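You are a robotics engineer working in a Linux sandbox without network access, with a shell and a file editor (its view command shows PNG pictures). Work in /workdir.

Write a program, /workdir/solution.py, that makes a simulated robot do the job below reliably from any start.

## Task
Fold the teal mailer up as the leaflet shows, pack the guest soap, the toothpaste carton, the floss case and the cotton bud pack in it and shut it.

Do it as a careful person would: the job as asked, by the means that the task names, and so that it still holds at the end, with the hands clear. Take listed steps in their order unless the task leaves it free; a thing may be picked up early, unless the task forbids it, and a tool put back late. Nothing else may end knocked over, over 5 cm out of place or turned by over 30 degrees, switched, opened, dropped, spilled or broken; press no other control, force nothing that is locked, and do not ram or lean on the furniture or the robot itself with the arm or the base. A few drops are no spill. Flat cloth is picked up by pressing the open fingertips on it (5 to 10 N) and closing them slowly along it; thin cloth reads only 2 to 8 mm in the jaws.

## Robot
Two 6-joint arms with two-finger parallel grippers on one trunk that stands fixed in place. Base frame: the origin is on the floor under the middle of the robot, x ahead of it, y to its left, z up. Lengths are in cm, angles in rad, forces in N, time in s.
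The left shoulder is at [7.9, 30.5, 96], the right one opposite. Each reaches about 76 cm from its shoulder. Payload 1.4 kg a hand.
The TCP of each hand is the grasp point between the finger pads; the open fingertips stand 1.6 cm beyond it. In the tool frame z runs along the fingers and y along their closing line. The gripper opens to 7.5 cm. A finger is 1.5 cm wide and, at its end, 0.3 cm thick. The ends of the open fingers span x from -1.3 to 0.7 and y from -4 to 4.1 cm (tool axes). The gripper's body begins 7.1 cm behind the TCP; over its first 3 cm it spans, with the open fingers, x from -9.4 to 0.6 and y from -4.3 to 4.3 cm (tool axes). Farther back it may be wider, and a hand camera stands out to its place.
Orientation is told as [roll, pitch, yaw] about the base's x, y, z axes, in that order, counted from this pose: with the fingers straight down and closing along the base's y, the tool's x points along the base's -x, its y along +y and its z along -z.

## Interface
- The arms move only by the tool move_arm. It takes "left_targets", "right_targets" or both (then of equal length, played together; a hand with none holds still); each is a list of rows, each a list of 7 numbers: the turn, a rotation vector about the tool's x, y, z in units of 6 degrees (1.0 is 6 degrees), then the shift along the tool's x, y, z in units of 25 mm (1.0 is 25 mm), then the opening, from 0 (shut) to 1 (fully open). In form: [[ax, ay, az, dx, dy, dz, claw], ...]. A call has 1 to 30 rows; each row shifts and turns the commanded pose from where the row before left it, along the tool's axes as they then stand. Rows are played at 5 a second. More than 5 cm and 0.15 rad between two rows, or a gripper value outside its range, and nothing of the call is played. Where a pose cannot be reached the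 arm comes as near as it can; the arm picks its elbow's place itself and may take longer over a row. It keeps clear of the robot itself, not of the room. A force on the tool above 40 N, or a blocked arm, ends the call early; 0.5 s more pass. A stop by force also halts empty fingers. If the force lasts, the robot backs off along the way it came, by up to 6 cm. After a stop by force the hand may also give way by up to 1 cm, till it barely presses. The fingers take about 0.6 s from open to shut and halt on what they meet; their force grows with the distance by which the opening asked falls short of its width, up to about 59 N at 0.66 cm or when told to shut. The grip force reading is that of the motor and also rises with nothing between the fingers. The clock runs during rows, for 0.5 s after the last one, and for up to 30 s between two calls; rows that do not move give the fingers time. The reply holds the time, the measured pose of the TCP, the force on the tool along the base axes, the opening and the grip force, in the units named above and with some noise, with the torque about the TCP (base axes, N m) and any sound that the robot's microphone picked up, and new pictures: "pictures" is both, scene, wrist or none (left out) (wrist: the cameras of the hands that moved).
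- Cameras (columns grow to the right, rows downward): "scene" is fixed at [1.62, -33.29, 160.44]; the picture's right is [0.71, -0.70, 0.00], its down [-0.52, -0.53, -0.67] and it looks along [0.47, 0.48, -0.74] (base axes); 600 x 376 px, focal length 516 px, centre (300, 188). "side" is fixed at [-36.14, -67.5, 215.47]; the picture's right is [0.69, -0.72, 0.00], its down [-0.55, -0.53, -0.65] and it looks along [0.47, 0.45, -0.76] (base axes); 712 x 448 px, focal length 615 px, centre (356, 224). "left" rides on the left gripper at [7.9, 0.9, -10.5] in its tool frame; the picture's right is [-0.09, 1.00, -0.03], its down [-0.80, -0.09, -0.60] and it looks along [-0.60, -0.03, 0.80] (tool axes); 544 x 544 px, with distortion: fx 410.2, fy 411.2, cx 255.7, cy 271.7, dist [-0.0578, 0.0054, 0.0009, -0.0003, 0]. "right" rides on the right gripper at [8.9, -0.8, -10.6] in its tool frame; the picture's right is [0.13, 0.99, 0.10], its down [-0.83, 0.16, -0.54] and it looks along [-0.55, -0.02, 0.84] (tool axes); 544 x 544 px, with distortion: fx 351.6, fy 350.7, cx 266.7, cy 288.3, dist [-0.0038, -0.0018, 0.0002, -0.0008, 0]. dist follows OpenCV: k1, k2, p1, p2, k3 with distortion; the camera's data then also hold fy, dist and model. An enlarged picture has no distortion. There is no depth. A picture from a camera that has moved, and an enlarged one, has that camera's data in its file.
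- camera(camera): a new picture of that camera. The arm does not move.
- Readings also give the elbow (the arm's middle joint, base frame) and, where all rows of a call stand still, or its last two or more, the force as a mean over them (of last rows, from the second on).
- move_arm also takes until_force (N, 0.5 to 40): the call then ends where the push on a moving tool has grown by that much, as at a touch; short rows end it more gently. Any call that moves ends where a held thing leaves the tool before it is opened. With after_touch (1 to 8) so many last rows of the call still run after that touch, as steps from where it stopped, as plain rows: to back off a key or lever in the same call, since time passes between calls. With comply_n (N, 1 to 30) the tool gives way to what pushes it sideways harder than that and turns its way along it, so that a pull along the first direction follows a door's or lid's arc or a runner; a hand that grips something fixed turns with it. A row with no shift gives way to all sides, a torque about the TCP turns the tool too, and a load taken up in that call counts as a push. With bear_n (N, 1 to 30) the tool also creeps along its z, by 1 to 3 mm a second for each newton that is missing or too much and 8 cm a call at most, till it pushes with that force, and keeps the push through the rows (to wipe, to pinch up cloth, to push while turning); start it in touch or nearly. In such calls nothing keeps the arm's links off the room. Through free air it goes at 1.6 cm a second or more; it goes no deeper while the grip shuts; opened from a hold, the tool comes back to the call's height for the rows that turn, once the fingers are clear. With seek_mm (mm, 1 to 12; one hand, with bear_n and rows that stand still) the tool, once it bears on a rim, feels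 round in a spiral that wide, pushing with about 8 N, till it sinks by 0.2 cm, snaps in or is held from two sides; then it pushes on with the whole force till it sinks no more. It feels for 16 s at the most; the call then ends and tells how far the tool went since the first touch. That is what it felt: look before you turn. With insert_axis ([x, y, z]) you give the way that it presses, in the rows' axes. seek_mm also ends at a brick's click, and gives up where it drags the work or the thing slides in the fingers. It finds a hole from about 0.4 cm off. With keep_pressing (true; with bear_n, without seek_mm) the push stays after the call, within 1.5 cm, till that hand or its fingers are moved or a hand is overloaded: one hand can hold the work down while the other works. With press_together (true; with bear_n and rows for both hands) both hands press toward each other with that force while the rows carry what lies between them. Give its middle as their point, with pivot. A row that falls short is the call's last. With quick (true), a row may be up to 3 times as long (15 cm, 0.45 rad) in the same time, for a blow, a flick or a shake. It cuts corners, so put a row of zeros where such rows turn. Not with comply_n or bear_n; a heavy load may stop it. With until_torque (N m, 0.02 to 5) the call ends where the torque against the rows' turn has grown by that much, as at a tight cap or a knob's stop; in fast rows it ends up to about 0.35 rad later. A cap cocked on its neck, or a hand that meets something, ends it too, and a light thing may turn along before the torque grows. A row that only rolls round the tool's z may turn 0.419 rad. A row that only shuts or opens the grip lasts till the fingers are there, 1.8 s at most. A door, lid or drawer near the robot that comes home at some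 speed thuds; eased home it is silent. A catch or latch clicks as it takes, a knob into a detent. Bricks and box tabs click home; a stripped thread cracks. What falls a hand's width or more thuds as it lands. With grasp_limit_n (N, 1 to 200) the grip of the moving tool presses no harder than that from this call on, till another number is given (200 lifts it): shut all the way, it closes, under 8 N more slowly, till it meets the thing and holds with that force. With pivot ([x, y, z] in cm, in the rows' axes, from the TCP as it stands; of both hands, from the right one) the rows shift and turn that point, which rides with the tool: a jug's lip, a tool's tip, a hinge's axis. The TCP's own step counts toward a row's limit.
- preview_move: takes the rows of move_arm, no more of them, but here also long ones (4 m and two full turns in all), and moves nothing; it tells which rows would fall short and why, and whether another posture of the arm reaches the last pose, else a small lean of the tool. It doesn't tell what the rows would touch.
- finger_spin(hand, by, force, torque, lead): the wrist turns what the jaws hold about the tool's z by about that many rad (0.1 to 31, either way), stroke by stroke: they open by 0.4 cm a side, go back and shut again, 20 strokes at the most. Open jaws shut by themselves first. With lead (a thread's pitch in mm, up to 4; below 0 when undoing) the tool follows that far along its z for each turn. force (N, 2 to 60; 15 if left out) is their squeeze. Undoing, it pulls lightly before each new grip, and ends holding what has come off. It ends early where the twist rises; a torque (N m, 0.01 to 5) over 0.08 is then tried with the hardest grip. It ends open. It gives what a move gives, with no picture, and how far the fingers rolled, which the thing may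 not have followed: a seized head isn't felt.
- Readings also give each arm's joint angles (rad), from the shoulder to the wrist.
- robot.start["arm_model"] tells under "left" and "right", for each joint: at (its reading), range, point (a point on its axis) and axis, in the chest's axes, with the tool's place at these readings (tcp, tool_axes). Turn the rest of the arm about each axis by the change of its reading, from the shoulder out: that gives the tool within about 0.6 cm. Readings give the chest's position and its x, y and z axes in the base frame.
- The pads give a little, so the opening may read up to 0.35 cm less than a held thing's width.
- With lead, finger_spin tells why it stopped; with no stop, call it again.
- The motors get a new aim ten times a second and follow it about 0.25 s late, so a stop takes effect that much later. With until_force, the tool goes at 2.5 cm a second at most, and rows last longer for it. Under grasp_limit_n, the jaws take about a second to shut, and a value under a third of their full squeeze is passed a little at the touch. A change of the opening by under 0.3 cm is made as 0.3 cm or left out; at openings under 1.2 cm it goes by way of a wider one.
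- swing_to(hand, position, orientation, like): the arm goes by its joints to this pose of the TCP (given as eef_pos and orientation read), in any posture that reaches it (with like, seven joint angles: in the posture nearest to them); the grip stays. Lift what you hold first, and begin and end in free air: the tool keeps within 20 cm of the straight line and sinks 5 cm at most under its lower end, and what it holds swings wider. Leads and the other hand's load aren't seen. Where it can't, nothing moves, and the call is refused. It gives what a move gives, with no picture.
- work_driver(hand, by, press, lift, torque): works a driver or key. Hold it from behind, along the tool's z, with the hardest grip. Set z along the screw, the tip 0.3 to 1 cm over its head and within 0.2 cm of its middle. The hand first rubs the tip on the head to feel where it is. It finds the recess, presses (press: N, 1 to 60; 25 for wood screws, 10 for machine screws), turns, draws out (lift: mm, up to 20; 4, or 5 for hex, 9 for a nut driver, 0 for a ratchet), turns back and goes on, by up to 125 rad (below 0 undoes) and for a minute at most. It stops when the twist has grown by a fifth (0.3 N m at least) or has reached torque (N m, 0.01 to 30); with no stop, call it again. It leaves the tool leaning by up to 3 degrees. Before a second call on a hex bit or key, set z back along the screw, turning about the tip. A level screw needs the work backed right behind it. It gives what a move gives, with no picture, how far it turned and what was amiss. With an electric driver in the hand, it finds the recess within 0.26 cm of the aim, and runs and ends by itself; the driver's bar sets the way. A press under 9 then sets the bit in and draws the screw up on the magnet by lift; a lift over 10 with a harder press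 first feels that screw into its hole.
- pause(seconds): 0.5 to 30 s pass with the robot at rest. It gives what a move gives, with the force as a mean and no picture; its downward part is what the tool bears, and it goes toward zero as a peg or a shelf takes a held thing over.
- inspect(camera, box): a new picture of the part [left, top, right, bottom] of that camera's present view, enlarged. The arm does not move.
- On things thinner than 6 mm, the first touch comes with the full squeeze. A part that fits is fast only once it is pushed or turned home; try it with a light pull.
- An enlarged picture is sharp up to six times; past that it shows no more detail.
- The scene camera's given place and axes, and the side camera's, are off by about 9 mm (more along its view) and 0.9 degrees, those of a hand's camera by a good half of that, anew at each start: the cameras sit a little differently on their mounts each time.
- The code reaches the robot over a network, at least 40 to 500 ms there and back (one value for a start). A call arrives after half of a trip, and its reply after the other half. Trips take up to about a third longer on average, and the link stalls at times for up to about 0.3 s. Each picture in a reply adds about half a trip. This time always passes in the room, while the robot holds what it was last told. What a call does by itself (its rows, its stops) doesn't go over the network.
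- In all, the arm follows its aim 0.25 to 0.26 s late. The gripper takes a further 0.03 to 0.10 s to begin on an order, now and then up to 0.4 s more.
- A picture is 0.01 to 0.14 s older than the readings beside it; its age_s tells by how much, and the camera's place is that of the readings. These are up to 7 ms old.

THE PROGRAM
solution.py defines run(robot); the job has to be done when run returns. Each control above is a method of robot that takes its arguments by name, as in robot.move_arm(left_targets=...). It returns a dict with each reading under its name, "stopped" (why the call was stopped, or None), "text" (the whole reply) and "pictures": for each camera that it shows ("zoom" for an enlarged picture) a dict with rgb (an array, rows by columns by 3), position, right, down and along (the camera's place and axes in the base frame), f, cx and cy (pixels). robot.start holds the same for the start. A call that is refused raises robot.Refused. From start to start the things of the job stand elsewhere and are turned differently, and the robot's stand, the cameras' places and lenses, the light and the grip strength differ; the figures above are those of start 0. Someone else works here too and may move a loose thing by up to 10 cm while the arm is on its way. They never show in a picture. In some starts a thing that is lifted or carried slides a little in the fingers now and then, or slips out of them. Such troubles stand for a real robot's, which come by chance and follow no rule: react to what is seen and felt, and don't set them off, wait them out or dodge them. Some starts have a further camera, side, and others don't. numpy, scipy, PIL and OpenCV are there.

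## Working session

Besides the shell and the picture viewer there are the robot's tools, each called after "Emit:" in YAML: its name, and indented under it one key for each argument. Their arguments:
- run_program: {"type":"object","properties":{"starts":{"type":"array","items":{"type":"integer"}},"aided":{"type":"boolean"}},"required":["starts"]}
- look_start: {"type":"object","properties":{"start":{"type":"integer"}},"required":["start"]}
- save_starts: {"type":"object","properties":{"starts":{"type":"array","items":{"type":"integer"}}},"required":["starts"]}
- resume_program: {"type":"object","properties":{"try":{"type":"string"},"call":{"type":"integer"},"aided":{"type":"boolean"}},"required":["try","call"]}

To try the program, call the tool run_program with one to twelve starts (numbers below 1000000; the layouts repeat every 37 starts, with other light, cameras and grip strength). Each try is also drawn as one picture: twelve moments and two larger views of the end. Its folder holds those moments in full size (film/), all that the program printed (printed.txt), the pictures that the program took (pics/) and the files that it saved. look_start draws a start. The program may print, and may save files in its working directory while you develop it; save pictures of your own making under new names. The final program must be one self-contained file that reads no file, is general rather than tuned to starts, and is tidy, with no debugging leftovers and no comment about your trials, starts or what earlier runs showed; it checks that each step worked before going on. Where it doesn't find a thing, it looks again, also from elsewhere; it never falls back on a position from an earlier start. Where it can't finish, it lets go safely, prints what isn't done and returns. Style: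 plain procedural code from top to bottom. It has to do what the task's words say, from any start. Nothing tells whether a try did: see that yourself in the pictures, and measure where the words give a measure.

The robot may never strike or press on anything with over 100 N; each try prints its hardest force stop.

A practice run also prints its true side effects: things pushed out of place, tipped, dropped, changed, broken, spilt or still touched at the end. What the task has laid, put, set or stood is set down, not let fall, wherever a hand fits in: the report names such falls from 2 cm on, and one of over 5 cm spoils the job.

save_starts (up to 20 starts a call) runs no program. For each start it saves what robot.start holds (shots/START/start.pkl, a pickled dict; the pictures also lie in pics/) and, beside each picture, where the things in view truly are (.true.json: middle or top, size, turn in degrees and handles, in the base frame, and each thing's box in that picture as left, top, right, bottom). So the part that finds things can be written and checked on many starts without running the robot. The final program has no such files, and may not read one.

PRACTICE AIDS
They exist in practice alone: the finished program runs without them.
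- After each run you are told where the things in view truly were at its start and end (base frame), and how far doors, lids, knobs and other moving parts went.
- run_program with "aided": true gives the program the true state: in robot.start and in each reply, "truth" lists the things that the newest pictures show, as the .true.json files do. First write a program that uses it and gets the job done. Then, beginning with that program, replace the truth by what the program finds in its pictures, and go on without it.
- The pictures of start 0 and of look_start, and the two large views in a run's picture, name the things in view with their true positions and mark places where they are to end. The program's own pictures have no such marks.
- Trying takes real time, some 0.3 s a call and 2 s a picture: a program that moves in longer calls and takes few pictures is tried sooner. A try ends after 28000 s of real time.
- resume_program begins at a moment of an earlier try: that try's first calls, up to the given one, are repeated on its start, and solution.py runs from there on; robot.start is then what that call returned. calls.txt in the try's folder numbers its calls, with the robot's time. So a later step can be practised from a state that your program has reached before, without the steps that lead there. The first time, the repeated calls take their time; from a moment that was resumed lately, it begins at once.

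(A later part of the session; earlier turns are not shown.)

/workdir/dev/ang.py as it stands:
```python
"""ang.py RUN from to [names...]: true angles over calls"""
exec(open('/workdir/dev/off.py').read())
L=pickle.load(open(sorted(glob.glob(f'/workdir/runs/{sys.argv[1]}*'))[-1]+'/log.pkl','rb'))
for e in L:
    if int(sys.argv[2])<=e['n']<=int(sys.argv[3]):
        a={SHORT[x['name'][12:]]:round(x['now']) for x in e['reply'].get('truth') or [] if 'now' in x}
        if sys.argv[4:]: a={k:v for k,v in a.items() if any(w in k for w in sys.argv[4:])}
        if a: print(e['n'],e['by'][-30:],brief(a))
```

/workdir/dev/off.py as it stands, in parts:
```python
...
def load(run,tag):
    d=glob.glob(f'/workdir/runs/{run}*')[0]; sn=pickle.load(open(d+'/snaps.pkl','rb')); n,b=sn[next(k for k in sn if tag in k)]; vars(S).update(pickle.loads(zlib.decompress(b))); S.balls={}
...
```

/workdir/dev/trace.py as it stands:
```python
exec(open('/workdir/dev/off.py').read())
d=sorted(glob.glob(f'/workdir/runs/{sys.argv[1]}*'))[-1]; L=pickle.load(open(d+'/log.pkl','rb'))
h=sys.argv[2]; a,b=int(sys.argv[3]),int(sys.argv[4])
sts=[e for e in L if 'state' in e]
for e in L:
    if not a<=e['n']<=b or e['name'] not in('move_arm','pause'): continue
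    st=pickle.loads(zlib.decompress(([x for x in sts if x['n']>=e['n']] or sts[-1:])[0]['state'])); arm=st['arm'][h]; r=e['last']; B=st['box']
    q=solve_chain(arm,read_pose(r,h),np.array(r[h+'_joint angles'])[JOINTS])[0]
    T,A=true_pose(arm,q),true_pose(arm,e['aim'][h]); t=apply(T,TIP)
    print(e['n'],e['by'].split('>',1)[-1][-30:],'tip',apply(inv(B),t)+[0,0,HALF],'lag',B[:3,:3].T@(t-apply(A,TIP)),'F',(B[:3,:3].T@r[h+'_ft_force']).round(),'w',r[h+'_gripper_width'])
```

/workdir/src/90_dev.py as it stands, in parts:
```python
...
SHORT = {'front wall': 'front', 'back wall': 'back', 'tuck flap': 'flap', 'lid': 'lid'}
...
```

```bash
cd /workdir && python3 dev/trace.py 095_start76 left 436 452; python3 dev/trace.py 095_start76 right 436 452; python3 dev/ang.py 095_start76 430 470 Lo Lr Li front back Lf Lb; cat src/90_dev.py
```

```text
437 l_over>slip_under>reach>travel tip [-25.58  -0.17   2.78] lag [0.34 0.12 0.22] F [ 0.  2. -1.] w 0.0
438 >roll_over>slip_under>reach>go tip [-24.43  -0.05   1.43] lag [0.01 0.24 0.21] F [-1. -1.  1.] w 0.0
439 l_side>roll_over>slip_under>go tip [-22.46   0.06   0.15] lag [-1.02  0.34 -0.07] F [-6.  0.  3.] w 0.0
440 roll_side>roll_over>go tip [-9.32 -0.45  6.74] lag [0.31 0.78 0.73] F [-1.  1.  2.] w 4.84
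441 roll_side>roll_over>go tip [-8.68  0.32  1.81] lag [-0.01  0.05  0.28] F [-1. -0.  2.] w 3.63
442 roll_side>squeeze_wall>go tip [-8.68  0.32  1.81] lag [-0.01  0.05  0.28] F [-1. -1.  2.] w 3.63
443 roll_side>squeeze_wall>go tip [-9.24  0.46  1.67] lag [-0.17  0.05  0.47] F [-2. -2.  6.] w 2.7
444 roll_side>squeeze_wall>go tip [-9.39  0.42  1.69] lag [-0.27  0.01  0.48] F [-2. -1.  8.] w 2.03
445 roll_side>squeeze_wall>go tip [-9.93  0.62  1.71] lag [-0.47  0.21  0.5 ] F [-1. -1.  4.] w 0.88
446 roll_side>squeeze_wall>go tip [-9.84  0.56  1.69] lag [-0.38  0.15  0.48] F [-2. -1.  2.] w 0.88
447 roll_side>squeeze_wall>go tip [-9.99  0.66  1.67] lag [0.06 0.25 0.47] F [-0. -2.  4.] w 0.92
448 roll_side>squeeze_wall>go tip [-9.25  0.76  1.41] lag [2.32 3.45 2.82] F [-2. -0.  2.] w 0.94
449 stand_back>let_go>go tip [-9.22  0.75  1.43] lag [ 0.02 -0.02  0.02] F [ 0. -1.  0.] w 0.94
450 stand_back>let_go>set_grip tip [-9.24  0.76  1.43] lag [ 0.   -0.01  0.02] F [-0.  0. -1.] w 3.04
451 stand_back>let_go>withdraw>go tip [-9.41 -2.07  6.83] lag [-0.05  0.21  0.23] F [1. 2. 0.] w 3.04
452 stand_back>park>travel tip [-50.3  -27.49  19.43] lag [ 0.3  -0.24  0.02] F [ 1.  0. -1.] w 3.04
437 l_over>slip_under>reach>travel tip [ 5.15 -0.67  0.38] lag [-4.51  6.15  4.98] F [ 1.  1. 15.] w 0.0
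438 >roll_over>slip_under>reach>go tip [ 5.15 -0.67  0.38] lag [-4.51  6.15  4.98] F [ 0. -0. 16.] w 0.0
439 l_side>roll_over>slip_under>go tip [ 5.16 -0.67  0.38] lag [-4.51  6.15  4.98] F [ 0.  0. 15.] w 0.0
440 roll_side>roll_over>go tip [ 5.18 -0.67  0.38] lag [-4.49  6.15  4.98] F [ 1. -0. 16.] w 0.0
441 roll_side>roll_over>go tip [ 5.18 -0.67  0.38] lag [-4.49  6.15  4.98] F [-0. -0. 16.] w 0.0
442 roll_side>squeeze_wall>go tip [ 5.16 -0.36  0.57] lag [-1.77  2.62  2.55] F [ 2. -2. 10.] w 0.0
443 roll_side>squeeze_wall>go tip [ 5.14 -0.36  0.57] lag [-1.79  2.62  2.56] F [-0.  1.  9.] w 0.0
444 roll_side>squeeze_wall>go tip [ 5.16 -0.35  0.59] lag [-1.77  2.63  2.58] F [-1.  0.  6.] w 0.0
445 roll_side>squeeze_wall>go tip [ 5.23 -0.32  0.58] lag [-1.71  2.67  2.57] F [-1. -0.  6.] w 0.0
446 roll_side>squeeze_wall>go tip [ 5.33 -0.59  0.37] lag [-4.34  6.23  4.97] F [ 1.  1. 16.] w 0.0
447 roll_side>squeeze_wall>go tip [ 5.32 -0.6   0.37] lag [-4.35  6.22  4.97] F [ 1. -0. 16.] w 0.0
448 roll_side>squeeze_wall>go tip [6.11 0.   1.03] lag [-3.56  6.83  5.63] F [ 0. -0.  1.] w 0.0
449 stand_back>let_go>go tip [ 6.13 -0.18  0.96] lag [ 0.02 -0.19 -0.07] F [0. 0. 1.] w 0.0
450 stand_back>let_go>set_grip tip [ 6.12 -0.18  0.97] lag [ 0.01 -0.19 -0.06] F [1. 1. 1.] w 0.0
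451 stand_back>let_go>withdraw>go tip [ 6.12 -0.18  0.97] lag [ 0.01 -0.19 -0.06] F [ 1.  0. -1.] w 0.0
452 stand_back>park>travel tip [ 6.11 -0.18  0.96] lag [-0.   -0.19 -0.07] F [1. 1. 1.] w 0.0
430 ld_up>roll_side>square_wall>go LfrontE=91 RfrontE=90 LbackE=91 RbackE=92 front=90 back=86
431 oll_side>square_wall>let_go>go LfrontE=91 RfrontE=90 LbackE=91 RbackE=92 front=91 back=86
432 de>square_wall>let_go>set_grip LfrontE=91 RfrontE=90 LbackE=91 RbackE=92 front=87 back=86
433 square_wall>let_go>withdraw>go RfrontE=90 RbackE=92 LfrontE=91 front=87 back=86 LbackE=91
434 ook>look>mailer_view>take_view RfrontE=90 RbackE=92 LfrontE=91 front=87 back=86 LbackE=91
435 ok>mailer_view>take_view>shoot RfrontE=90 RbackE=92 LfrontE=91 front=87 back=86 LbackE=91
436 ook>look>mailer_view>take_view RfrontE=90 RbackE=92 LfrontE=91 front=87 back=86 LbackE=91
437 l_over>slip_under>reach>travel RfrontE=90 RbackE=92 front=87 back=86
438 >roll_over>slip_under>reach>go RfrontE=90 RbackE=92 front=87 back=86
439 l_side>roll_over>slip_under>go RfrontE=90 RbackE=92 front=87 back=86 LbackE=91
440 fold_up>roll_side>roll_over>go LfrontE=91 RfrontE=90 RbackE=92 LbackE=91 front=87 back=86
441 fold_up>roll_side>roll_over>go LfrontE=91 LbackE=90 RfrontE=90 RbackE=92 front=87 back=86
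442 d_up>roll_side>squeeze_wall>go LfrontE=91 LbackE=90 RfrontE=90 RbackE=92 front=87 back=86
443 d_up>roll_side>squeeze_wall>go LfrontE=91 LbackE=90 RfrontE=90 RbackE=92 front=87 back=86
444 d_up>roll_side>squeeze_wall>go LfrontE=91 LbackE=91 RfrontE=90 RbackE=92 front=86 back=86
445 d_up>roll_side>squeeze_wall>go LfrontE=90 LbackE=90 RfrontE=90 RbackE=92 front=86 back=86
446 d_up>roll_side>squeeze_wall>go LfrontE=90 LbackE=90 RfrontE=90 RbackE=92 front=86 back=86
447 d_up>roll_side>squeeze_wall>go LfrontE=90 LbackE=90 RfrontE=90 RbackE=92 front=86 back=86
448 d_up>roll_side>squeeze_wall>go LfrontE=90 LbackE=90 RfrontE=85 RbackE=92 front=86 back=86
449 fold_up>stand_back>let_go>go LfrontE=90 LbackE=90 RfrontE=85 RbackE=92 front=86 back=86
450 _up>stand_back>let_go>set_grip LfrontE=90 LbackE=90 RfrontE=85 RbackE=92 front=86 back=86
451 >stand_back>let_go>withdraw>go LfrontE=90 RfrontE=85 RbackE=92 front=86 LbackE=90 back=86
452 fold_up>stand_back>park>travel RfrontE=85 RbackE=92 front=86 back=86
453 d_up>stand_back>park>renew_aim RfrontE=85 RbackE=92 front=86 back=86
454 ld_up>stand_back>park>unpin>go RfrontE=85 RbackE=92 front=86 back=86
455 nd_back>park>unpin>withdraw>go RfrontE=85 front=86 RbackE=92 back=86 LfrontE=90
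460 de>hold_floor>pin>reach>travel RbackE=92 RfrontE=85 back=86 front=86
461 de>hold_floor>pin>reach>travel RfrontE=85 RbackE=92 front=86 back=86
462 l_side>hold_floor>pin>reach>go RfrontE=85 RbackE=92 front=86 back=86
463 up>roll_side>hold_floor>pin>go RfrontE=85 RbackE=92 front=86 back=86
464 ook>look>mailer_view>take_view RfrontE=85 RbackE=92 front=86 back=86
465 ook>look>mailer_view>take_view RfrontE=85 RbackE=92 front=86 back=86
466 ll_side>roll_over>reach>travel RfrontE=85 RbackE=92 front=86 LfrontE=90 back=86 LbackE=90
467 p>roll_side>roll_over>reach>go RfrontE=85 RbackE=92 LfrontE=90 LbackE=90 front=86 back=86
468 fold_up>roll_side>roll_over>go RfrontE=85 RbackE=92 LfrontE=90 LbackE=90 front=87 back=86
469 fold_up>roll_side>roll_over>go LfrontE=90 LbackE=90 RfrontE=85 RbackE=92 front=88 back=88
470 d_up>roll_side>squeeze_wall>go LfrontE=90 LbackE=90 RfrontE=85 RbackE=92 front=88 back=88


# ---------------------------------------------------------------- dev harness
import pickle, base64, zlib, traceback, os, time
np.set_printoptions(precision=2, suppress=True, linewidth=200)
DEV = SimpleNamespace(n=0, log=[], snaps={}, lines=[], truth={}, skip=None, stop=None, t0=time.time(), retries=[], pics=0)
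SHORT = {'front wall': 'front', 'back wall': 'back', 'tuck flap': 'flap', 'lid': 'lid'}
for _s in ('left ', 'right '):
    SHORT.update({_s + a: _s + b for a, b in (('front ear', 'front ear'), ('back ear', 'back ear'), ('outer wall', 'outer'), ('wall top', 'rim'), ('inner wall', 'inner'), ('lid wing', 'wing'))})
def note(*a): DEV.lines.append(' '.join(str(x) for x in a))
def _slim(o):
    if isinstance(o, dict): return {k: (np.broadcast_to(np.uint8(0), v.shape) if k == 'rgb' else _slim(v)) for k, v in o.items() if k != 'truth'}
    if isinstance(o, SimpleNamespace): return SimpleNamespace(**_slim(vars(o)))
    if isinstance(o, list): return [_slim(v) for v in o]
    return o
def state(): return zlib.compress(pickle.dumps(_slim({k: v for k, v in vars(S).items() if k != 'robot'})), 1)
def wrapped(f):
    g = globals()[f.__name__]
    return lambda *a, **k: f(g, *a, **k)
@wrapped
def call(real, name, **arguments):
    DEV.n += 1
    reply = real(name, **arguments)
    if "left_eef_pos" in reply:
        if reply['stopped'] or any('reach' in k for k in reply): note('  !!', DEV.n, reply['stopped'], [str(reply[k])[:200] for k in reply if 'reach' in k])
        if reply.get('heard'): note('  ~~', DEV.n, reply['heard'])
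    DEV.truth.update({x['name']: x for x in reply.get('truth') or []})
    e = dict(n=DEV.n, name=name, reply=dict(reply), last={k: v for k, v in S.reply.items() if k != 'pictures'}, aim={h: a.aim_joints for h, a in S.arm.items()},
             by='>'.join(f.name for f in traceback.extract_stack()[:-2] if f.filename == call.__code__.co_filename and f.name not in ('<lambda>', 'run', 'insist', 'follow', 'play', 'counted')))
    if reply.get('pictures'):
        e['state'] = state(); DEV.pics += 1
        e['reply']['pictures'] = {c: dict(p, rgb=None, png=cv2.imencode('.png', p['rgb'])[1]) for c, p in reply['pictures'].items()}
    DEV.log.append(e)
    return reply
def mark(tag):
    DEV.snaps[tag] = (DEV.n, state())
    note(f'== {tag}: call {DEV.n} t={S.reply["time_s"]}')
def brief(a): return ' '.join(f"{k.replace('right ', 'R').replace('left ', 'L').replace(' ear', 'E')}={v}" for k, v in a.items())
def true_angles(): return {SHORT[k[12:]]: x['now'] for k, x in DEV.truth.items() if 'now' in x}
@wrapped
def look(real, folded=None, **k):
    DEV.truth, n, before = {}, DEV.n, S.box
    real(folded, **k)
    m, a = DEV.truth.get('teal mailer'), true_angles()
    d = inv(before) @ S.box
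    text = f'   look[{n + 1}-{DEV.n}] {DEV.fit} at {S.box[0, 3]:.1f},{S.box[1, 3]:.1f},{yaw_of(S.box):.0f} moved {d[0, 3]:.1f},{d[1, 3]:.1f},{yaw_of(d):.0f}'
    if m:
        e = S.box[:3, 3] - m['centre'] - S.gauge
        text += f' err {e[0]:.1f},{e[1]:.1f},{wrap(yaw_of(S.box) - m["yaw"]):.0f}' + (f' TILT {m["tilt"]}' if m['tilt'] else '')
    note(text, brief({p: f'{v:.0f}/{a[p]:.0f}' if p in a else f'{v:.0f}' for p, v in S.angles.items() if p in (folded or ()) or p in a and abs(a[p] - v) > 3.5 or p in S.loose and 0.01 < abs(v) < 13 and 'ear' not in p}))
    DEV.log[-1]['look'] = dict(first=n + 1, folded=folded, options=k, box=S.box, angles=dict(S.angles), truth=DEV.truth)
@wrapped
def interpret(real, views, *a):
    fit = real(views, *a); DEV.fit = ''.join(v.name[:2] for v in views) + f' q{fit[0]:.2f}'
    return fit
def thing_error(name):
    T, x = S.things[name], DEV.truth.get(name)
    text = f'{name.split()[1]} {T[0, 3]:.1f},{T[1, 3]:.1f},{yaw_of(T):.0f}'
    if x: e = T[:3, 3] - x['centre'] - S.gauge; text += f' err {e[0]:.1f},{e[1]:.1f},{math.remainder(yaw_of(T) - x["yaw"], 90):.0f}' + (f' TILT {x["tilt"]}' if x.get('tilt') else '')
    return text
@wrapped
def sight_thing(real, hand, name):
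    DEV.truth = {}; ok = real(hand, name); note(f'   sight[{DEV.n}]', ok, thing_error(name)); return ok
@wrapped
def find_things(real, names):
    DEV.truth = {}; real(names); note(f'   found[{DEV.n}]', ' | '.join(thing_error(n) for n in names))
@wrapped
def survey(real, count):
    if DEV.skip: return
    DEV.truth = {}; real(count); m = DEV.truth.get('teal mailer')
    S.gauge = S.box[:3, 3] - m['centre'] if m else np.zeros(3)
    note(f'   survey[{DEV.n}]', S.box[:3, 3], round(yaw_of(S.box), 1), m and m['yaw'], 'gauge', S.gauge, 'views', [len(a.views) for a in S.arm.values()], usable_cameras()[2:])
@wrapped
def lead(real, hand, *a):
    real(hand, *a); peek('lead', hand)
@wrapped
def prise(real, *a):
    r = real(*a); note(f'   prise {r:.0f}'); return r
@wrapped
def press_on(real, hand, hinge, *a):
    real(hand, hinge, *a); note(f'   pressed to {pushed_angle(hand, hinge):.0f} r {polar(hinge, tip_of(hand))[0]:.1f}')
@wrapped
def begin(real, robot):
    if not RESUME: return real(robot)
    DEV.n, DEV.skip = RESUME[0], RESUME[2].split('#')[0]; vars(S).update(pickle.loads(zlib.decompress(base64.b64decode(RESUME[1])))); S.robot = robot
    if 'left_eef_pos' in robot.start: S.reply = robot.start
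    S.balls = {}; [vars(S).setdefault(k, []) for k in ('pushes', 'tried')]
    if 'resumed' in globals(): resumed()
@wrapped
def look_around(real):
    if not DEV.skip: real()
class Stop(BaseException): pass
@wrapped
def insist(real, what, done, step, *arguments, **k):
    if DEV.skip and DEV.skip != what: return
    DEV.skip, count = None, [0]
    def counted(*a):
        count[0] += 1; mark(f'{what}#{count[0]}')
        if STOP and STOP in f'{what}#{count[0]}': raise Stop
        if count[0] > 1 and not any(w in what for w in ('straight', 'raise the lid', 'turn the')): DEV.retries.append(what)
        try: step(*a)
        except Exception as e:
            note('  FAILED', DEV.n, repr(e), [f'{f.name}:{f.lineno}' for f in traceback.extract_tb(e.__traceback__) if f.name != '<lambda>'][1:]); raise
    real(what, done, counted, *arguments, **k)
@wrapped
def run(real, robot):
    try: real(robot)
    except Stop: pass
    except Exception: note(traceback.format_exc()[-1200:]); print(DEV.lines[-1][-300:])
    finally:
        print('calls', DEV.n, 'pics', DEV.pics, 'real', round(time.time() - DEV.t0), 'retries', DEV.retries)
        open('log.txt', 'w').write('\n'.join(DEV.lines) + '\n'); pickle.dump(DEV.log, open('log.pkl', 'wb')); pickle.dump(DEV.snaps, open('snaps.pkl', 'wb'))
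def show(hand, tag=''):
    T, A = where(hand), aimed(hand); t = apply(T, TIP)
    note(f'   {tag} {hand[0]} tip', apply(inv(S.box), t) + [0, 0, HALF], 'lag', S.box[:3, :3].T @ (t - apply(A, TIP)), 'F', S.box[:3, :3].T @ S.reply[hand + '_ft_force'], 'w', width(hand))
def peek(tag='', cam='scene', at=(0, 3, 3), size=20):
    DEV.truth = {}; take_view(cam, apply(S.box, at), size); m = DEV.truth.get('teal mailer')
    note(f'   peek[{DEV.n}] {tag}', m and (m['centre'], m['yaw'], m['tilt']), brief({k: round(v) for k, v in true_angles().items() if abs(v - S.angles[k]) > 2}))
def mt(x, y, z, facing, lean=0, toward=0, point=TIP):
    y0 = yaw_of(S.box); return tool(at(x, y, z), facing + y0, lean, toward + y0, point)
```

```bash
cd /workdir && cat dev/sq.py dev/ro.py; python3 dev/sq.py '095*' | cut -c1-330; python3 dev/ro.py '095*' | cut -c1-250
```

```text
"""sq.py GLOB...: rim/inner angles through squeeze_wall"""
exec(open('/workdir/dev/off.py').read())
for d in sorted(x for g in sys.argv[1:] for x in glob.glob('/workdir/runs/'+g)):
    L=pickle.load(open(d+'/log.pkl','rb')); groups=[]
    for i,e in enumerate(L):
        if 'squeeze_wall' in e['by']:
            if 'squeeze_wall' not in L[i-1]['by']: groups.append([L[i-1]])
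            groups[-1].append(e)
    out=[]
    for g in groups:
        h=max(HANDS,key=lambda h:g[0]['last'][h+'_gripper_width']); s=[]
        for e in g:
            a={SHORT[x['name'][12:]]:round(x['now']) for x in e['reply'].get('truth') or [] if 'now' in x}
            t=f"{a.get(h+' rim')}"+'*'*str(e['reply'].get('heard')).count('click')
            if not s or s[-1]!=t: s.append(t)
        out.append(f"{h[0]}{len(g)}: "+' '.join(s[:9]))
    print(d[-11:].replace('_start',':'),' | '.join(out))
"""ro.py GLOB...: angles through roll_over (left side)"""
exec(open('/workdir/dev/off.py').read())
for d in sorted(x for g in sys.argv[1:] for x in glob.glob('/workdir/runs/'+g)):
    L=pickle.load(open(d+'/log.pkl','rb')); a={}; s=[]; sts=[e for e in L if 'state' in e]
    for i,e in enumerate(L):
        a.update({SHORT[x['name'][12:]]:x['now'] for x in e['reply'].get('truth') or [] if 'now' in x})
        if e['by'].endswith('square_wall>set_grip'): s.append(f"pre f{a['front']:.0f} b{a['back']:.0f}")
        if e['by'].endswith('square_wall>go'): s.append(f"max f{a['front']:.0f} b{a['back']:.0f} |")
        if e['by'].endswith('roll_over>slip_under>go'):
            st=pickle.loads(zlib.decompress([x for x in sts if x['n']>=e['n']][0]['state'])); arm=st['arm']['left']; r=e['last']; B=st['box']
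            t=apply(inv(B),apply(true_pose(arm,solve_chain(arm,read_pose(r,'left'),np.array(r['left_joint angles'])[JOINTS])[0]),TIP))
            s.append(f"f{a['front']:.1f} b{a['back']:.1f} in{a['left inner']:.0f} tip {t[0]:.1f}")
        if e['by'].endswith('roll_over>go'): s.append(f"({a['left outer']:.0f},{a['left rim']:.0f},{a['left inner']:.0f})")
        if 'squeeze' in e['by']: break
    print(d[-11:].replace('_start',':'),' '.join(s))
095:75 l23: 91 89 77 69 75 76 75 76 77 | r8: 99 98 97 74 69 70 81**
095:76 l8: 98 94 78 69 70 80 | l7: 80 81 | r8: 99 98 88 72 80**
095:77 l8: 99 97 81 72 73 80** | r8: 99 98 86 69 70 72 80**
095:78 l8: 94 93 77 69 71 80** | r8: 99 98 83 70 72 80**
095:79 l8: 99 96 69 70 80** | r13: 99 98 90 72 80 80** 80 81
095:80 l13: 99 97 74 70 71 80 80** 80 81 | r36: 14 20 43 57 58 59 60 54 53 | r36: 43 47 57 58 59 56 54 58 60 | r36: 42 46 56 58 59 56 54 58 60 | r36: 42 47 57 58 59 58 54 58 60
095:81 l8: 98 96 77 70 71 80** | r8: 99 97 73 72 73 80**
095:82 l13: 95 94 77 69 70 77 78 81** | r13: 99 98 86 70 73 79 80 81**
095:84 l13: 99 97 83 69 70 77 78 80** | r13: 99 97 84 69 70 80 81** 81
095:85 l8: 98 99 97 79 71 72 80** | r8: 98 81 70 71 80**
095:86 l8: 98 82 69 72 80** | r8: 98 97 72 73 81**
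095:87 l13: 98 96 84 69 70 80 80** 80 81 | r8: 98 96 75 70 81**
095:75 pre f81 b72 max f82 b90 | pre f83 b83 max f92 b83 | max f90 b83 | pre f88 b83 max f88 b92 | f88.1 b82.9 in12 tip -22.3 (90,35,31) (90,91,62)
095:76 pre f81 b69 max f81 b92 | pre f82 b86 max f92 b86 | max f90 b86 | f86.6 b85.5 in13 tip -22.5 (90,35,32) (90,98,53)
095:77 pre f80 b72 max f81 b89 | pre f82 b86 max f92 b86 | max f89 b86 | f88.2 b86.0 in14 tip -22.2 (90,31,35) (90,99,52)
095:78 pre f81 b65 max f81 b92 | pre f81 b84 max f92 b84 | max f90 b84 | pre f88 b84 max f88 b92 | f88.0 b84.0 in13 tip -22.4 (90,35,33) (90,94,57)
095:79 pre f84 b69 max f84 b92 | pre f85 b85 max f92 b85 | max f90 b85 | f89.5 b85.4 in12 tip -23.3 (90,32,30) (90,99,53)
095:80 pre f81 b71 max f82 b89 | pre f82 b86 max f92 b86 | max f90 b86 | f88.2 b85.5 in11 tip -23.3 (90,33,28) (90,99,54)
095:81 pre f80 b71 max f80 b92 | pre f80 b85 max f92 b85 | max f90 b85 | f86.2 b85.0 in11 tip -23.1 (90,28,28) (90,98,52)
095:82 pre f78 b69 max f78 b91 | pre f78 b84 max f92 b84 | max f90 b84 | pre f86 b84 max f86 b92 | f85.6 b84.1 in7 tip -23.5 (91,32,22) (89,95,57)
095:84 pre f84 b66 max f84 b92 | pre f84 b87 max f92 b87 | max f90 b87 | f90.3 b86.6 in12 tip -22.6 (90,40,31) (90,99,54)
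095:85 pre f83 b66 max f83 b92 | pre f84 b85 max f92 b85 | max f90 b85 | f88.2 b85.1 in10 tip -22.4 (90,44,26) (90,98,52)
095:86 pre f81 b69 max f82 b91 | pre f83 b85 max f92 b85 | max f90 b85 | f88.2 b85.1 in11 tip -23.4 (90,32,28) (90,98,54)
095:87 pre f82 b68 max f83 b90 | pre f83 b85 max f92 b85 | max f89 b85 | f88.6 b85.1 in13 tip -22.4 (90,33,32) (90,98,54)
```

```bash
cd /workdir && python3 dev/ang.py 095_start76 438 470 "left outer" "left rim" "left inner"; cat > /tmp/a.py <<'E'
exec(open('/workdir/dev/off.py').read())
L=pickle.load(open('/workdir/runs/095_start76/log.pkl','rb'))
for e in L:
    if 444<=e['n']<=450:
        m=[x for x in e['reply'].get('truth') or [] if x['name']=='teal mailer']
        print(e['n'], m and (m[0]['centre'],m[0]['yaw'],m[0]['tilt']), e['reply'].get('heard'), e['reply']['left_gripper_force'])
print(L[447]['reply']['text'][:1500])
E
python3 /tmp/a.py; grep -h "passed its limit" runs/0[6-9]*/log.txt | grep '!!' | cut -c1-140;  grep -l "passed its limit" runs/0[6-9]*/log.txt
```

```text
438 >roll_over>slip_under>reach>go Linner=13 Lrim=0 Louter=0
439 l_side>roll_over>slip_under>go Linner=13 Lrim=0 Louter=0
440 fold_up>roll_side>roll_over>go Lrim=35 Linner=32 Louter=90
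441 fold_up>roll_side>roll_over>go Linner=53 Louter=90 Lrim=98
442 d_up>roll_side>squeeze_wall>go Linner=53 Louter=90 Lrim=98
443 d_up>roll_side>squeeze_wall>go Linner=66 Louter=90 Lrim=94
444 d_up>roll_side>squeeze_wall>go Linner=90 Louter=90 Lrim=78
445 d_up>roll_side>squeeze_wall>go Louter=90 Linner=111 Lrim=69
446 d_up>roll_side>squeeze_wall>go Louter=90 Linner=111 Lrim=69
447 d_up>roll_side>squeeze_wall>go Louter=90 Linner=110 Lrim=70
448 d_up>roll_side>squeeze_wall>go Louter=90 Linner=101 Lrim=80
449 fold_up>stand_back>let_go>go Louter=90 Linner=101 Lrim=80
450 _up>stand_back>let_go>set_grip Louter=90 Linner=100 Lrim=80
451 >stand_back>let_go>withdraw>go Lrim=80 Linner=100 Louter=90
452 fold_up>stand_back>park>travel Linner=100
453 d_up>stand_back>park>renew_aim Linner=100
454 ld_up>stand_back>park>unpin>go Linner=100
461 de>hold_floor>pin>reach>travel Linner=100
462 l_side>hold_floor>pin>reach>go Linner=100
463 up>roll_side>hold_floor>pin>go Linner=100
464 ook>look>mailer_view>take_view Linner=100
465 ook>look>mailer_view>take_view Linner=100
466 ll_side>roll_over>reach>travel Lrim=80 Louter=90 Linner=100
467 p>roll_side>roll_over>reach>go Lrim=80 Linner=100 Louter=90
468 fold_up>roll_side>roll_over>go Lrim=80 Linner=100 Louter=90
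469 fold_up>roll_side>roll_over>go Linner=99 Louter=90 Lrim=80
470 d_up>roll_side>squeeze_wall>go Linner=99 Louter=90 Lrim=80
444 ([40.6, 0.0, 73.8], -89.0, 0) None 15.7
445 ([40.7, -0.1, 73.8], -89.0, 0) None 32.6
446 ([40.7, -0.1, 73.8], -89.0, 0) None 33.1
447 ([40.7, -0.1, 73.8], -89.0, 0) None 8.0
448 ([40.9, -0.8, 73.8], -89.0, 0) None 4.4
449 ([40.9, -0.8, 73.8], -89.0, 0) None 4.6
450 ([40.9, -0.8, 73.8], -89.0, 0) None 0.0
time_s: 896.5
left_eef_pos: [40.88, 9.8, 75.8]
left_orientation: [0.048, -0.49, -0.03]
left_ft_force: [-0.3, 1.7, 2.3]
left_moment: [0.03, -0.06, -0.05]
left_gripper_width: 0.94
left_gripper_force: 4.4
left_joint angles: [0.593, 0.609, 0.0, 2.014, 0.119, 1.868, 0.515]
left_elbow: [20.2, 20.4, 117.72]
right_eef_pos: [40.27, -5.72, 76.37]
right_orientation: [0.232, -0.588, 0.178]
right_ft_force: [-0.1, -0.2, 1.4]
right_moment: [0.03, -0.02, 0.02]
right_gripper_width: 0.0
right_gripper_force: 0.1
right_joint angles: [0.583, 0.559, 0.0, 2.175, -0.22, 1.571, 0.333]
right_elbow: [19.4, -21.19, 118.38]
left joints allow a turn about the tool's z of: [2.618, -1.571]
chest position: [-0.01, -0.01, 96.01]
chest axes: [[1.0, 0.0, 0.0], [0.0, 1.0, 0.0], [0.0, 0.0, 1.0]]
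stops so far: 1, the hardest at 167 N
stopped in row 5 (right hand): the force on the tool passed its limit at 167 N (the readings are from after the stop); the commanded pose is now the measured one
  !! 92 stopped in row 22 (right hand): the force on the tool passed its limit at 68 N (the readings are from after the stop); the commanded
  !! 529 stopped in row 1 (left hand): the force on the tool passed its limit at 40 N (the readings are from after the stop); the commanded 
  !! 634 stopped in row 1 (left hand): the force on the tool passed its limit at 40 N (the readings are from after the stop); the commanded 
  !! 661 stopped in row 6 (right hand): the force on the tool passed its limit at 43 N (the readings are from after the stop); the commanded
  !! 689 stopped in row 8 (right hand): the force on the tool passed its limit at 41 N (the readings are from after the stop); the commanded
  !! 717 stopped in row 8 (right hand): the force on the tool passed its limit at 41 N (the readings are from after the stop); the commanded
  !! 161 stopped in row 2 (right hand): the force on the tool passed its limit at 40 N (the readings are from after the stop); the commanded
  !! 477 stopped in row 17 (right hand): the force on the tool passed its limit at 40 N (the readings are from after the stop); the commande
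  !! 354 stopped in row 3 (left hand): the force on the tool passed its limit at 40 N (the readings are from after the stop); the commanded 
  !! 487 stopped in row 14 (right hand): the force on the tool passed its limit at 40 N (the readings are from after the stop); the commande
  !! 448 stopped in row 5 (right hand): the force on the tool passed its limit at 167 N (the readings are from after the stop); the commande
runs/073_start7/log.txt
runs/076_start0/log.txt
runs/076_start10/log.txt
runs/077_start3/log.txt
runs/080_start18/log.txt
runs/087_start75/log.txt
runs/087_start85/log.txt
runs/095_start76/log.txt
```

```bash
cd /workdir && grep -n -A12 "lift the right side#1" runs/095_start80/log.txt | cut -c1-220; python3 dev/ang.py 095_start80 470 520 "right outer" "right rim" "right inner" "right front" "right back" | awk '{k=$0; sub(/^[0-9]+ [^ ]+ /,"",k); print}' | cut -c1-140 | awk 'NR%1==0' | head -60
```

```text
67:== lift the right side#1: call 460 t=1006.9
68-   look[467-468] sisc q0.53 at 43.1,1.0,-82 moved 0.0,-0.1,-0 err 0.0,-0.0,1 
69-   prise 36
70-   look[485-487] risisc q0.53 at 43.0,0.9,-82 moved 0.1,-0.1,0 err 0.0,-0.2,1 Rinner=26/21
71-== lock the right side#1: call 487 t=1055.7
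72-  !! 503 stopped in row 2 (right hand): the held thing left the tool; the commanded pose is now the measured one []
73-  !! 509 stopped in row 2 (right hand): the held thing left the tool; the commanded pose is now the measured one []
74-  !! 516 stopped in row 26 (right hand): the held thing left the tool; the commanded pose is now the measured one []
75-  !! 517 stopped in row 2 (right hand): the held thing left the tool; the commanded pose is now the measured one []
76-   look[531-534] risisc q0.52 at 42.6,0.8,-83 moved 0.0,-0.4,-0 err -0.1,0.2,0 Router=51 Rrim=28 Rinner=84
77-== lock the right side#2: call 534 t=1158.9
78-  !! 553 stopped in row 2 (right hand): the held thing left the tool; the commanded pose is now the measured one []
79-  !! 559 stopped in row 2 (right hand): the held thing left the tool; the commanded pose is now the measured one []
470 lift_side>prise>prise>reach>go Rinner=0 Rrim=1 Router=0
471 ld_up>lift_side>prise>prise>go Rinner=0 Rrim=1 Router=0
472 fold_up>lift_side>prise>prise Rinner=0 Rrim=1 Router=0
473 ld_up>lift_side>prise>prise>go Rinner=0 Rrim=1 Router=1
474 ld_up>lift_side>prise>prise>go Rinner=0 Rrim=1 Router=2
475 ld_up>lift_side>prise>prise>go Rinner=1 Rrim=1 Router=3
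476 ld_up>lift_side>prise>prise>go Rinner=2 Rrim=3 Router=3
477 ld_up>lift_side>prise>prise>go Rinner=4 Rrim=4 Router=3
478 ld_up>lift_side>prise>prise>go Rinner=9 Rrim=9 Router=0
479 ld_up>lift_side>prise>prise>go Rinner=11 Rrim=11 Router=0
480 ld_up>lift_side>prise>prise>go Rinner=14 Rrim=14 Router=0
481 ld_up>lift_side>prise>prise>go Rinner=23 Rrim=15 Router=0
482 ld_up>lift_side>prise>prise>go Rinner=46 Rrim=17 Router=0
483 fold_up>lift_side>prise>prise Rinner=21 Rrim=4 Router=0
484 t_side>prise>prise>withdraw>go Rinner=21 Rrim=4 Router=0
485 ok>mailer_view>take_view>shoot Rinner=21 Rrim=4 Router=0
486 ook>look>mailer_view>take_view Rinner=21 Rrim=4 Router=0
487 ook>look>mailer_view>take_view Rinner=21 Rrim=4 Router=0
488 l_over>slip_under>reach>travel Rinner=21 Rrim=4 Router=0
489 >roll_over>slip_under>reach>go Rinner=21 Rrim=4 Router=0
490 l_side>roll_over>slip_under>go Rinner=21 Rrim=5 Router=1
491 fold_up>roll_side>roll_over>go Rrim=18 Rinner=52 Router=90 RfrontE=93 RbackE=92
492 fold_up>roll_side>roll_over>go Rinner=134 Router=89 RfrontE=90 Rrim=14 RbackE=90
493 d_up>roll_side>squeeze_wall>go Rinner=134 Router=89 RfrontE=90 Rrim=14 RbackE=90
494 d_up>roll_side>squeeze_wall>go Rinner=137 Router=90 RfrontE=90 Rrim=20 RbackE=90
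495 d_up>roll_side>squeeze_wall>go Router=90 Rinner=128 RfrontE=90 Rrim=43 RbackE=90
496 d_up>roll_side>squeeze_wall>go Router=90 Rinner=123 RfrontE=90 Rrim=57 RbackE=90
497 d_up>roll_side>squeeze_wall>go Router=90 Rinner=121 RfrontE=90 Rrim=58 RbackE=90
498 d_up>roll_side>squeeze_wall>go Router=90 Rinner=120 RfrontE=90 Rrim=59 RbackE=90
499 d_up>roll_side>squeeze_wall>go Router=90 Rinner=119 RfrontE=90 Rrim=60 RbackE=90
500 d_up>roll_side>squeeze_wall>go Router=90 Rinner=119 RfrontE=90 Rrim=60 RbackE=90
501 oll_side>squeeze_wall>set_grip Router=90 Rinner=121 RfrontE=90 Rrim=54 RbackE=90
502 d_up>roll_side>squeeze_wall>go Rinner=121 Router=90 RfrontE=90 Rrim=53 RbackE=90
503 oll_side>squeeze_wall>set_grip Router=90 Rinner=122 RfrontE=90 Rrim=58 RbackE=90
504 oll_side>squeeze_wall>set_grip Router=90 Rinner=121 RfrontE=90 Rrim=59 RbackE=90
505 d_up>roll_side>squeeze_wall>go Router=90 Rinner=120 RfrontE=90 Rrim=60 RbackE=90
506 d_up>roll_side>squeeze_wall>go Router=90 Rinner=120 RfrontE=90 Rrim=60 RbackE=90
507 oll_side>squeeze_wall>set_grip Router=90 Rinner=120 RfrontE=90 Rrim=56 RbackE=90
508 d_up>roll_side>squeeze_wall>go Rinner=120 Router=90 RfrontE=90 Rrim=55 RbackE=90
509 oll_side>squeeze_wall>set_grip Router=90 Rinner=122 RfrontE=90 Rrim=58 RbackE=90
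510 oll_side>squeeze_wall>set_grip Router=90 Rinner=121 RfrontE=90 Rrim=59 RbackE=90
511 d_up>roll_side>squeeze_wall>go Router=90 Rinner=119 RfrontE=90 Rrim=60 RbackE=90
512 d_up>roll_side>squeeze_wall>go Router=90 Rinner=119 RfrontE=90 Rrim=60 RbackE=90
513 oll_side>squeeze_wall>set_grip Router=90 Rinner=119 RfrontE=90 Rrim=58 RbackE=90
514 d_up>roll_side>squeeze_wall>go Router=90 Rinner=120 RfrontE=90 Rrim=55 RbackE=90
515 oll_side>squeeze_wall>set_grip Router=90 Rinner=121 RfrontE=90 Rrim=58 RbackE=90
516 d_up>roll_side>squeeze_wall>go Router=90 RfrontE=90 Rinner=120 Rrim=60 RbackE=90
517 d_up>roll_side>squeeze_wall>go Router=90 RfrontE=90 Rinner=120 Rrim=60 RbackE=90
518 d_up>roll_side>squeeze_wall>go Router=90 RfrontE=90 Rinner=119 Rrim=61 RbackE=90
519 d_up>roll_side>squeeze_wall>go Router=90 RfrontE=90 Rinner=119 Rrim=60 RbackE=90
520 oll_side>squeeze_wall>set_grip Router=90 RfrontE=90 Rinner=119 Rrim=60 RbackE=90
```

```bash
cd /workdir && sed -n 30,70p runs/095_start80/log.txt | cut -c1-200; cat > dev/ro2.py <<'E'
"""ro2.py GLOB...: angles through prise + roll_over for both sides"""
exec(open('/workdir/dev/off.py').read())
for d in sorted(x for g in sys.argv[1:] for x in glob.glob('/workdir/runs/'+g)):
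    L=pickle.load(open(d+'/log.pkl','rb')); a={}; s=[]; h='left'; mx=None
    for i,e in enumerate(L):
        a.update({SHORT[x['name'][12:]]:x['now'] for x in e['reply'].get('truth') or [] if 'now' in x})
        if 'lift_side' in e['by'] and a.get('left outer',0)>60 and h=='left': h='right'; s.append('||')
        t=lambda: "(%.0f,%.0f,%.0f)"%tuple(a[h+' '+k] for k in('outer','rim','inner'))
        if e['by'].endswith('lift_side>prise>prise>go'): mx=t()
        if e['by'].endswith('lift_side>prise>prise'): s.append('P'+mx)
        if e['by'].endswith('roll_over>slip_under>go'): s.append('s'+t())
        if e['by'].endswith('roll_over>go'): s.append(t())
    print(d.split('/')[-1].replace('_start',':'),' '.join(s[:14]))
E
python3 dev/ro2.py '08[237]*' '095*'
```

```text
   look[217-220] risisc q0.63 at 39.8,5.4,179 moved 0.1,-0.2,0 err 0.0,-0.2,1 flap=75/75
== raise the lid#1: call 220 t=470.1
   look[227-228] sisc q0.61 at 39.8,5.3,179 moved 0.1,0.0,-0 err 0.0,-0.2,1 
   look[237-239] scsiri q0.58 at 39.7,5.3,179 moved 0.1,0.0,-0 err -0.0,-0.2,1 back=10/10 lid=1/0
== raise the lid#2: call 239 t=506.6
   look[246-249] riscsi q0.48 at 39.8,5.3,179 moved -0.1,-0.0,-0 err 0.1,-0.2,1 front=13/16 back=44/45 lid=2
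== fold the back wall#1: call 249 t=529.0
   pressed to 151 r 5.9
   look[274-277] risisc q0.57 at 39.8,5.4,179 moved -0.0,-0.1,0 err 0.1,-0.2,1 front=13/16 back=85/85 lid=-20/-20 RbackE=-14/-15 LbackE=-14
== fold the front wall#1: call 277 t=598.3
   look[284-285] scsi q0.56 at 39.7,5.5,179 moved 0.2,-0.1,0 err -0.1,-0.1,1 
   pressed to 149 r 4.3
   look[308-311] lescsi q0.59 at 39.8,5.4,179 moved -0.2,0.0,0 err 0.1,-0.1,1 front=87/88 RfrontE=-13/-13 LfrontE=-13
== turn the mailer#1: call 311 t=676.7
   look[317-318] sisc q0.61 at 39.6,5.5,179 moved 0.2,-0.1,0 err 0.0,0.0,1 
   look[326-329] lescsi q0.59 at 41.6,0.6,-109 moved 0.2,1.0,-0 err 0.2,-0.2,0 
== turn the mailer#2: call 329 t=727.0
   look[331-332] scsi q0.56 at 41.5,0.9,-108 moved -0.3,-0.2,0 err 0.1,0.2,1 
   look[341-344] lesisc q0.57 at 41.1,-0.0,-90 moved 0.0,0.1,-0 err 0.2,-0.1,-0 
== fold the right back ear#1: call 344 t=761.5
   look[348-349] sisc q0.58 at 41.2,0.0,-90 moved -0.1,0.0,-0 err 0.0,0.1,-0 
   look[356-357] risc q0.58 at 41.3,-0.1,-90 moved 0.1,0.2,-0 err 0.2,0.0,-0 RbackE=91/92
== fold the right front ear#1: call 357 t=795.0
   look[364-365] risc q0.56 at 42.6,1.5,-82 moved -1.6,1.3,8 err -0.1,0.0,0 RfrontE=97/96
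== fold the left back ear#1: call 365 t=816.6
   look[372-373] scsi q0.58 at 42.7,1.5,-82 moved 0.1,0.1,0 err -0.0,-0.0,0 
   look[380-381] scle q0.60 at 43.0,1.6,-82 moved -0.1,0.3,0 err 0.2,0.0,0 RfrontE=89/93 LbackE=92/93
== fold the left front ear#1: call 381 t=857.9
   look[388-389] lesc q0.59 at 42.8,1.5,-82 moved 0.0,-0.1,-0 err 0.1,0.0,0 LfrontE=96/93
== lift the left side#1: call 389 t=879.3
   prise 44
   look[408-410] scsile q0.59 at 42.9,1.6,-82 moved -0.1,0.1,-0 err 0.2,0.1,0 Linner=11/11
== lock the left side#1: call 410 t=909.2
   look[418-420] siscle q0.57 at 42.9,1.5,-82 moved 0.1,0.0,-0 err 0.2,0.0,-0 back=84/86 Linner=11
   look[430-432] lesisc q0.57 at 42.9,1.5,-82 moved 0.0,0.0,0 err 0.2,0.1,0 front=87/88 Linner=11
  ~~ 445 click, click
   look[453-455] lesc q0.47 at 43.2,1.1,-82 moved 0.5,0.2,-0 err 0.3,-0.1,1 Louter=90 Lrim=51 Linner=71/98
== lift the right side#1: call 460 t=1006.9
   look[467-468] sisc q0.53 at 43.1,1.0,-82 moved 0.0,-0.1,-0 err 0.0,-0.0,1 
   prise 36
   look[485-487] risisc q0.53 at 43.0,0.9,-82 moved 0.1,-0.1,0 err 0.0,-0.2,1 Rinner=26/21
082:10 P(0,-0,-0) P(-0,15,30) s(0,1,13) (90,39,28) (90,99,54) || P(-0,0,0) P(-0,14,34) s(-0,0,14) (90,31,33) (90,99,52)
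082:12 P(-0,0,-0) P(-0,15,30) s(0,-0,10) (90,31,28) (90,99,51) || P(0,0,-0) P(-0,15,33) s(0,-0,12) (90,42,31) (90,99,53)
082:13 P(0,-0,0) P(-0,15,30) s(0,-0,11) (90,33,28) (89,95,57) || P(0,0,-0) P(-0,15,30) s(0,-0,11) (90,25,27) (90,99,53)
082:15 P(0,-0,-0) P(-0,15,29) s(0,-0,10) (90,31,27) (90,98,54) || P(0,0,-0) P(-0,14,32) s(-0,0,12) (90,36,31) (90,99,52)
082:18 P(0,-0,0) P(-0,15,32) s(0,-0,12) (90,27,30) (90,99,52) || P(0,0,-0) P(-0,15,34) s(-0,0,13) (90,30,33) (90,99,52)
082:3 P(0,-0,0) P(-0,15,30) s(0,-0,11) (90,28,29) (90,98,52) || P(0,0,-0) P(-0,14,32) s(-0,0,12) (90,35,31) (90,99,52)
082:37 P(0,-0,-0) P(-0,15,28) s(0,-0,10) (90,30,26) (90,98,52) || P(0,0,-0) P(-0,15,32) s(0,-0,12) (90,32,31) (90,99,51)
082:38 P(0,-0,0) P(-0,15,32) s(0,-0,12) (90,26,30) (90,96,57) || P(0,0,-0) P(-0,16,30) s(-0,2,11) (90,33,29) (90,99,51)
082:41 P(0,-0,-0) P(-0,15,32) s(0,-0,12) (90,32,30) (90,98,53) || P(0,0,-0) P(-0,17,24) s(0,2,7) (90,24,22) (90,99,50)
082:6 P(0,-0,-0) P(-0,14,35) s(-0,1,15) (90,36,34) (90,99,53) || P(0,0,-0) P(-0,15,35) s(0,0,14) (90,36,33) (90,99,54)
082:7 P(0,-0,0) P(-0,15,35) s(-0,0,14) (90,29,34) (90,99,53) || P(0,0,-0) P(-0,15,31) s(0,-0,11) (90,37,29) (90,99,51)
082:8 P(0,-0,0) P(-0,15,32) s(0,-0,12) (90,32,28) (90,98,55) || P(0,0,-0) P(-0,15,27) s(-0,1,9) (90,20,24) (90,99,54)
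083:39 P(0,-0,-0) P(-0,15,32) s(0,-0,12) (90,27,29) (90,99,54) || P(0,0,-0) P(-0,14,36) s(0,2,16) (90,29,36) (89,98,55)
083:40 P(0,-0,0) P(-0,15,27) s(0,-0,9) (90,30,25) (89,96,54) || P(0,0,-0) P(-0,15,32) s(0,-0,12) (90,22,31) (90,98,50)
083:42 P(0,-0,-0) P(-0,15,35) s(-0,0,14) (90,31,35) (90,99,52) || P(0,0,-0) P(-0,15,29) s(0,1,12) (90,41,28) (90,99,54)
083:43 P(-0,0,-0) P(-0,16,28) s(-0,2,10) (90,44,26) (90,96,54) || P(0,0,-0) P(-0,14,31) s(0,2,14) (90,35,30) (90,99,52)
083:46 P(0,-0,-0) P(-0,15,30) s(0,-0,10) (90,30,28) (90,98,53) || P(0,0,-0) P(-0,16,25) s(-0,2,8) (90,28,22) (90,98,53)
083:48 P(0,-0,0) P(-0,15,31) s(-0,0,13) (90,34,31) (90,99,53) || P(0,0,0) P(-0,15,30) s(0,-0,11) (90,26,27) (90,99,55)
083:50 P(0,-0,0) P(-0,14,34) s(-0,0,13) (90,36,33) (90,98,53) || P(0,0,-0) P(-0,14,28) s(0,-0,10) (90,26,25) (90,99,52)
083:51 P(0,-0,-0) P(-0,15,33) s(0,-0,13) (90,32,33) (90,98,54) || P(0,0,-0) P(-0,15,28) s(0,-0,9) (90,26,25) (90,99,54)
083:52 P(0,-0,-0) P(-0,15,36) s(-0,0,15) (90,28,37) (89,98,53) || P(0,0,0) P(-0,15,27) s(0,-0,9) (90,24,25) (90,99,52)
083:53 P(0,-0,-0) P(-0,15,28) s(0,-0,9) (90,34,25) (89,98,58) || P(0,0,-0) P(-0,15,26) s(0,-1,8) (90,21,24) (90,99,50)
083:54 P(0,-0,0) P(-0,14,34) s(-0,0,13) (90,32,33) (90,99,51) || P(-0,0,-0) P(-0,15,36) s(-0,1,15) (90,26,36) (90,98,52)
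083:56 P(0,-0,0) P(-0,15,30) s(0,-0,11) (91,25,28) (90,94,56) || P(0,0,-0) P(-0,15,29) s(0,2,12) (90,38,26) (90,99,51)
087:44 P(0,-0,0) P(-0,14,32) s(0,-0,12) (90,31,31) (89,97,54) || P(0,0,0) P(-0,15,34) s(-0,0,13) (90,31,33) (90,99,52)
087:45 P(0,-0,0) P(-0,15,28) s(0,-0,9) (90,28,26) (90,98,52) || P(0,0,-0) P(-0,15,31) s(-0,0,12) (90,29,30) (90,99,50)
087:47 P(0,-0,-0) P(-0,15,33) s(0,-0,12) (90,23,32) (90,98,53) || P(-0,0,0) P(-0,15,29) s(0,-0,10) (90,32,26) (90,99,51)
087:49 P(0,-0,-0) P(-0,15,29) s(0,-0,10) (90,20,27) (90,98,51) || P(0,0,-0) P(-0,16,32) s(-0,2,12) (90,37,30) (90,99,53)
087:55 P(0,-0,0) P(-0,15,29) s(0,-0,10) (90,32,27) (90,99,52) || P(0,0,-0) P(-0,14,32) s(1,1,13) (90,34,30) (90,99,52)
087:74 P(0,-0,-0) P(-0,16,26) s(0,2,8) (90,35,24) (90,99,52) || P(0,0,-0) P(-0,15,29) s(0,-0,10) (91,21,26) (90,99,52)
087:75 P(0,-0,0) P(-0,15,36) s(0,-0,14) (90,26,36) (90,92,59) || P(0,0,-0) P(-0,15,31) s(-0,0,11) (90,36,29) (90,99,50)
087:78 
087:79 P(0,-0,-0) P(-0,15,31) s(0,-0,11) (90,26,30) (90,94,58) || P(0,0,-0) P(-0,15,29) s(0,-0,11) (90,18,28) (90,99,50)
087:83 P(0,-0,0) P(-0,14,35) s(-0,1,16) (90,42,33) (89,97,56) || P(0,0,0) P(-0,15,30) s(0,2,13) (90,36,28) (90,98,52)
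087:85 P(0,-0,-0) P(-0,15,31) s(0,-0,11) (90,38,28) (88,78,78) (71,43,75) (87,3,115) (68,38,80) (88,-6,124) (68,28,91) (83,11,107) (87,-6,126)
087:90 P(0,-0,-0) P(-0,15,30) s(0,-0,10) (90,28,27) (90,98,51) || P(0,-0,-0) P(-0,16,27) s(-0,2,9) (90,25,25) (90,99,51)
095:75 P(0,-0,0) P(-0,14,32) s(-0,0,12) (90,35,31) (90,91,62) || P(0,0,-0) P(-0,15,36) s(0,-0,14) (90,30,35) (90,99,51)
095:76 P(0,-0,0) P(-0,14,33) s(-0,-0,13) (90,35,32) (90,98,53) (90,80,100) (90,80,99) || P(0,0,-0) P(-0,15,29) s(0,-0,10) (90,27,27) (90,99,51)
095:77 P(0,0,-0) P(-0,15,35) s(-0,1,14) (90,31,35) (90,99,52) || P(0,0,-0) P(-0,15,29) s(0,-0,11) (90,20,28) (90,99,51)
095:78 P(0,-0,-0) P(-0,15,34) s(-0,0,13) (90,35,33) (90,94,57) || P(0,0,0) P(-0,16,28) s(0,2,10) (90,24,26) (90,99,50)
095:79 P(0,-0,-0) P(-0,15,32) s(0,-0,12) (90,32,30) (90,99,53) || P(0,0,-0) P(1,17,22) s(0,3,6) (90,24,19) (90,99,51)
095:80 P(0,-0,-0) P(-0,15,30) s(0,-0,11) (90,33,28) (90,99,54) || P(0,1,-0) P(0,17,46) s(1,5,21) (90,18,52) (89,14,134) (90,35,79) (88,43,110) (90,35,79)
095:81 P(0,-0,0) P(0,15,30) s(0,-0,11) (90,28,28) (90,98,52) || P(0,0,-0) P(-0,15,36) s(-0,0,16) (90,29,39) (90,99,53)
095:82 P(0,-0,0) P(0,17,24) s(-0,2,7) (91,32,22) (89,95,57) || P(-0,0,-0) P(-0,16,33) s(-0,3,13) (90,29,32) (90,99,50)
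095:84 P(0,-0,-0) P(-0,15,34) s(0,-0,12) (90,40,31) (90,99,54) || P(0,0,0) P(-0,15,36) s(-0,0,14) (90,36,35) (90,99,53)
095:85 P(0,-0,-0) P(-0,16,28) s(-0,3,10) (90,44,26) (90,98,52) || P(0,0,-0) P(-0,15,31) s(0,-0,12) (90,35,30) (90,98,53)
095:86 P(0,-0,-0) P(-0,14,28) s(0,-0,11) (90,32,28) (90,98,54) || P(0,0,-0) P(-0,15,28) s(0,-0,9) (90,27,24) (90,98,55)
095:87 P(0,-0,0) P(-0,15,33) s(-0,0,13) (90,33,32) (90,98,54) || P(0,0,-0) P(-0,16,27) s(-0,2,9) (90,44,24) (90,98,54)
```

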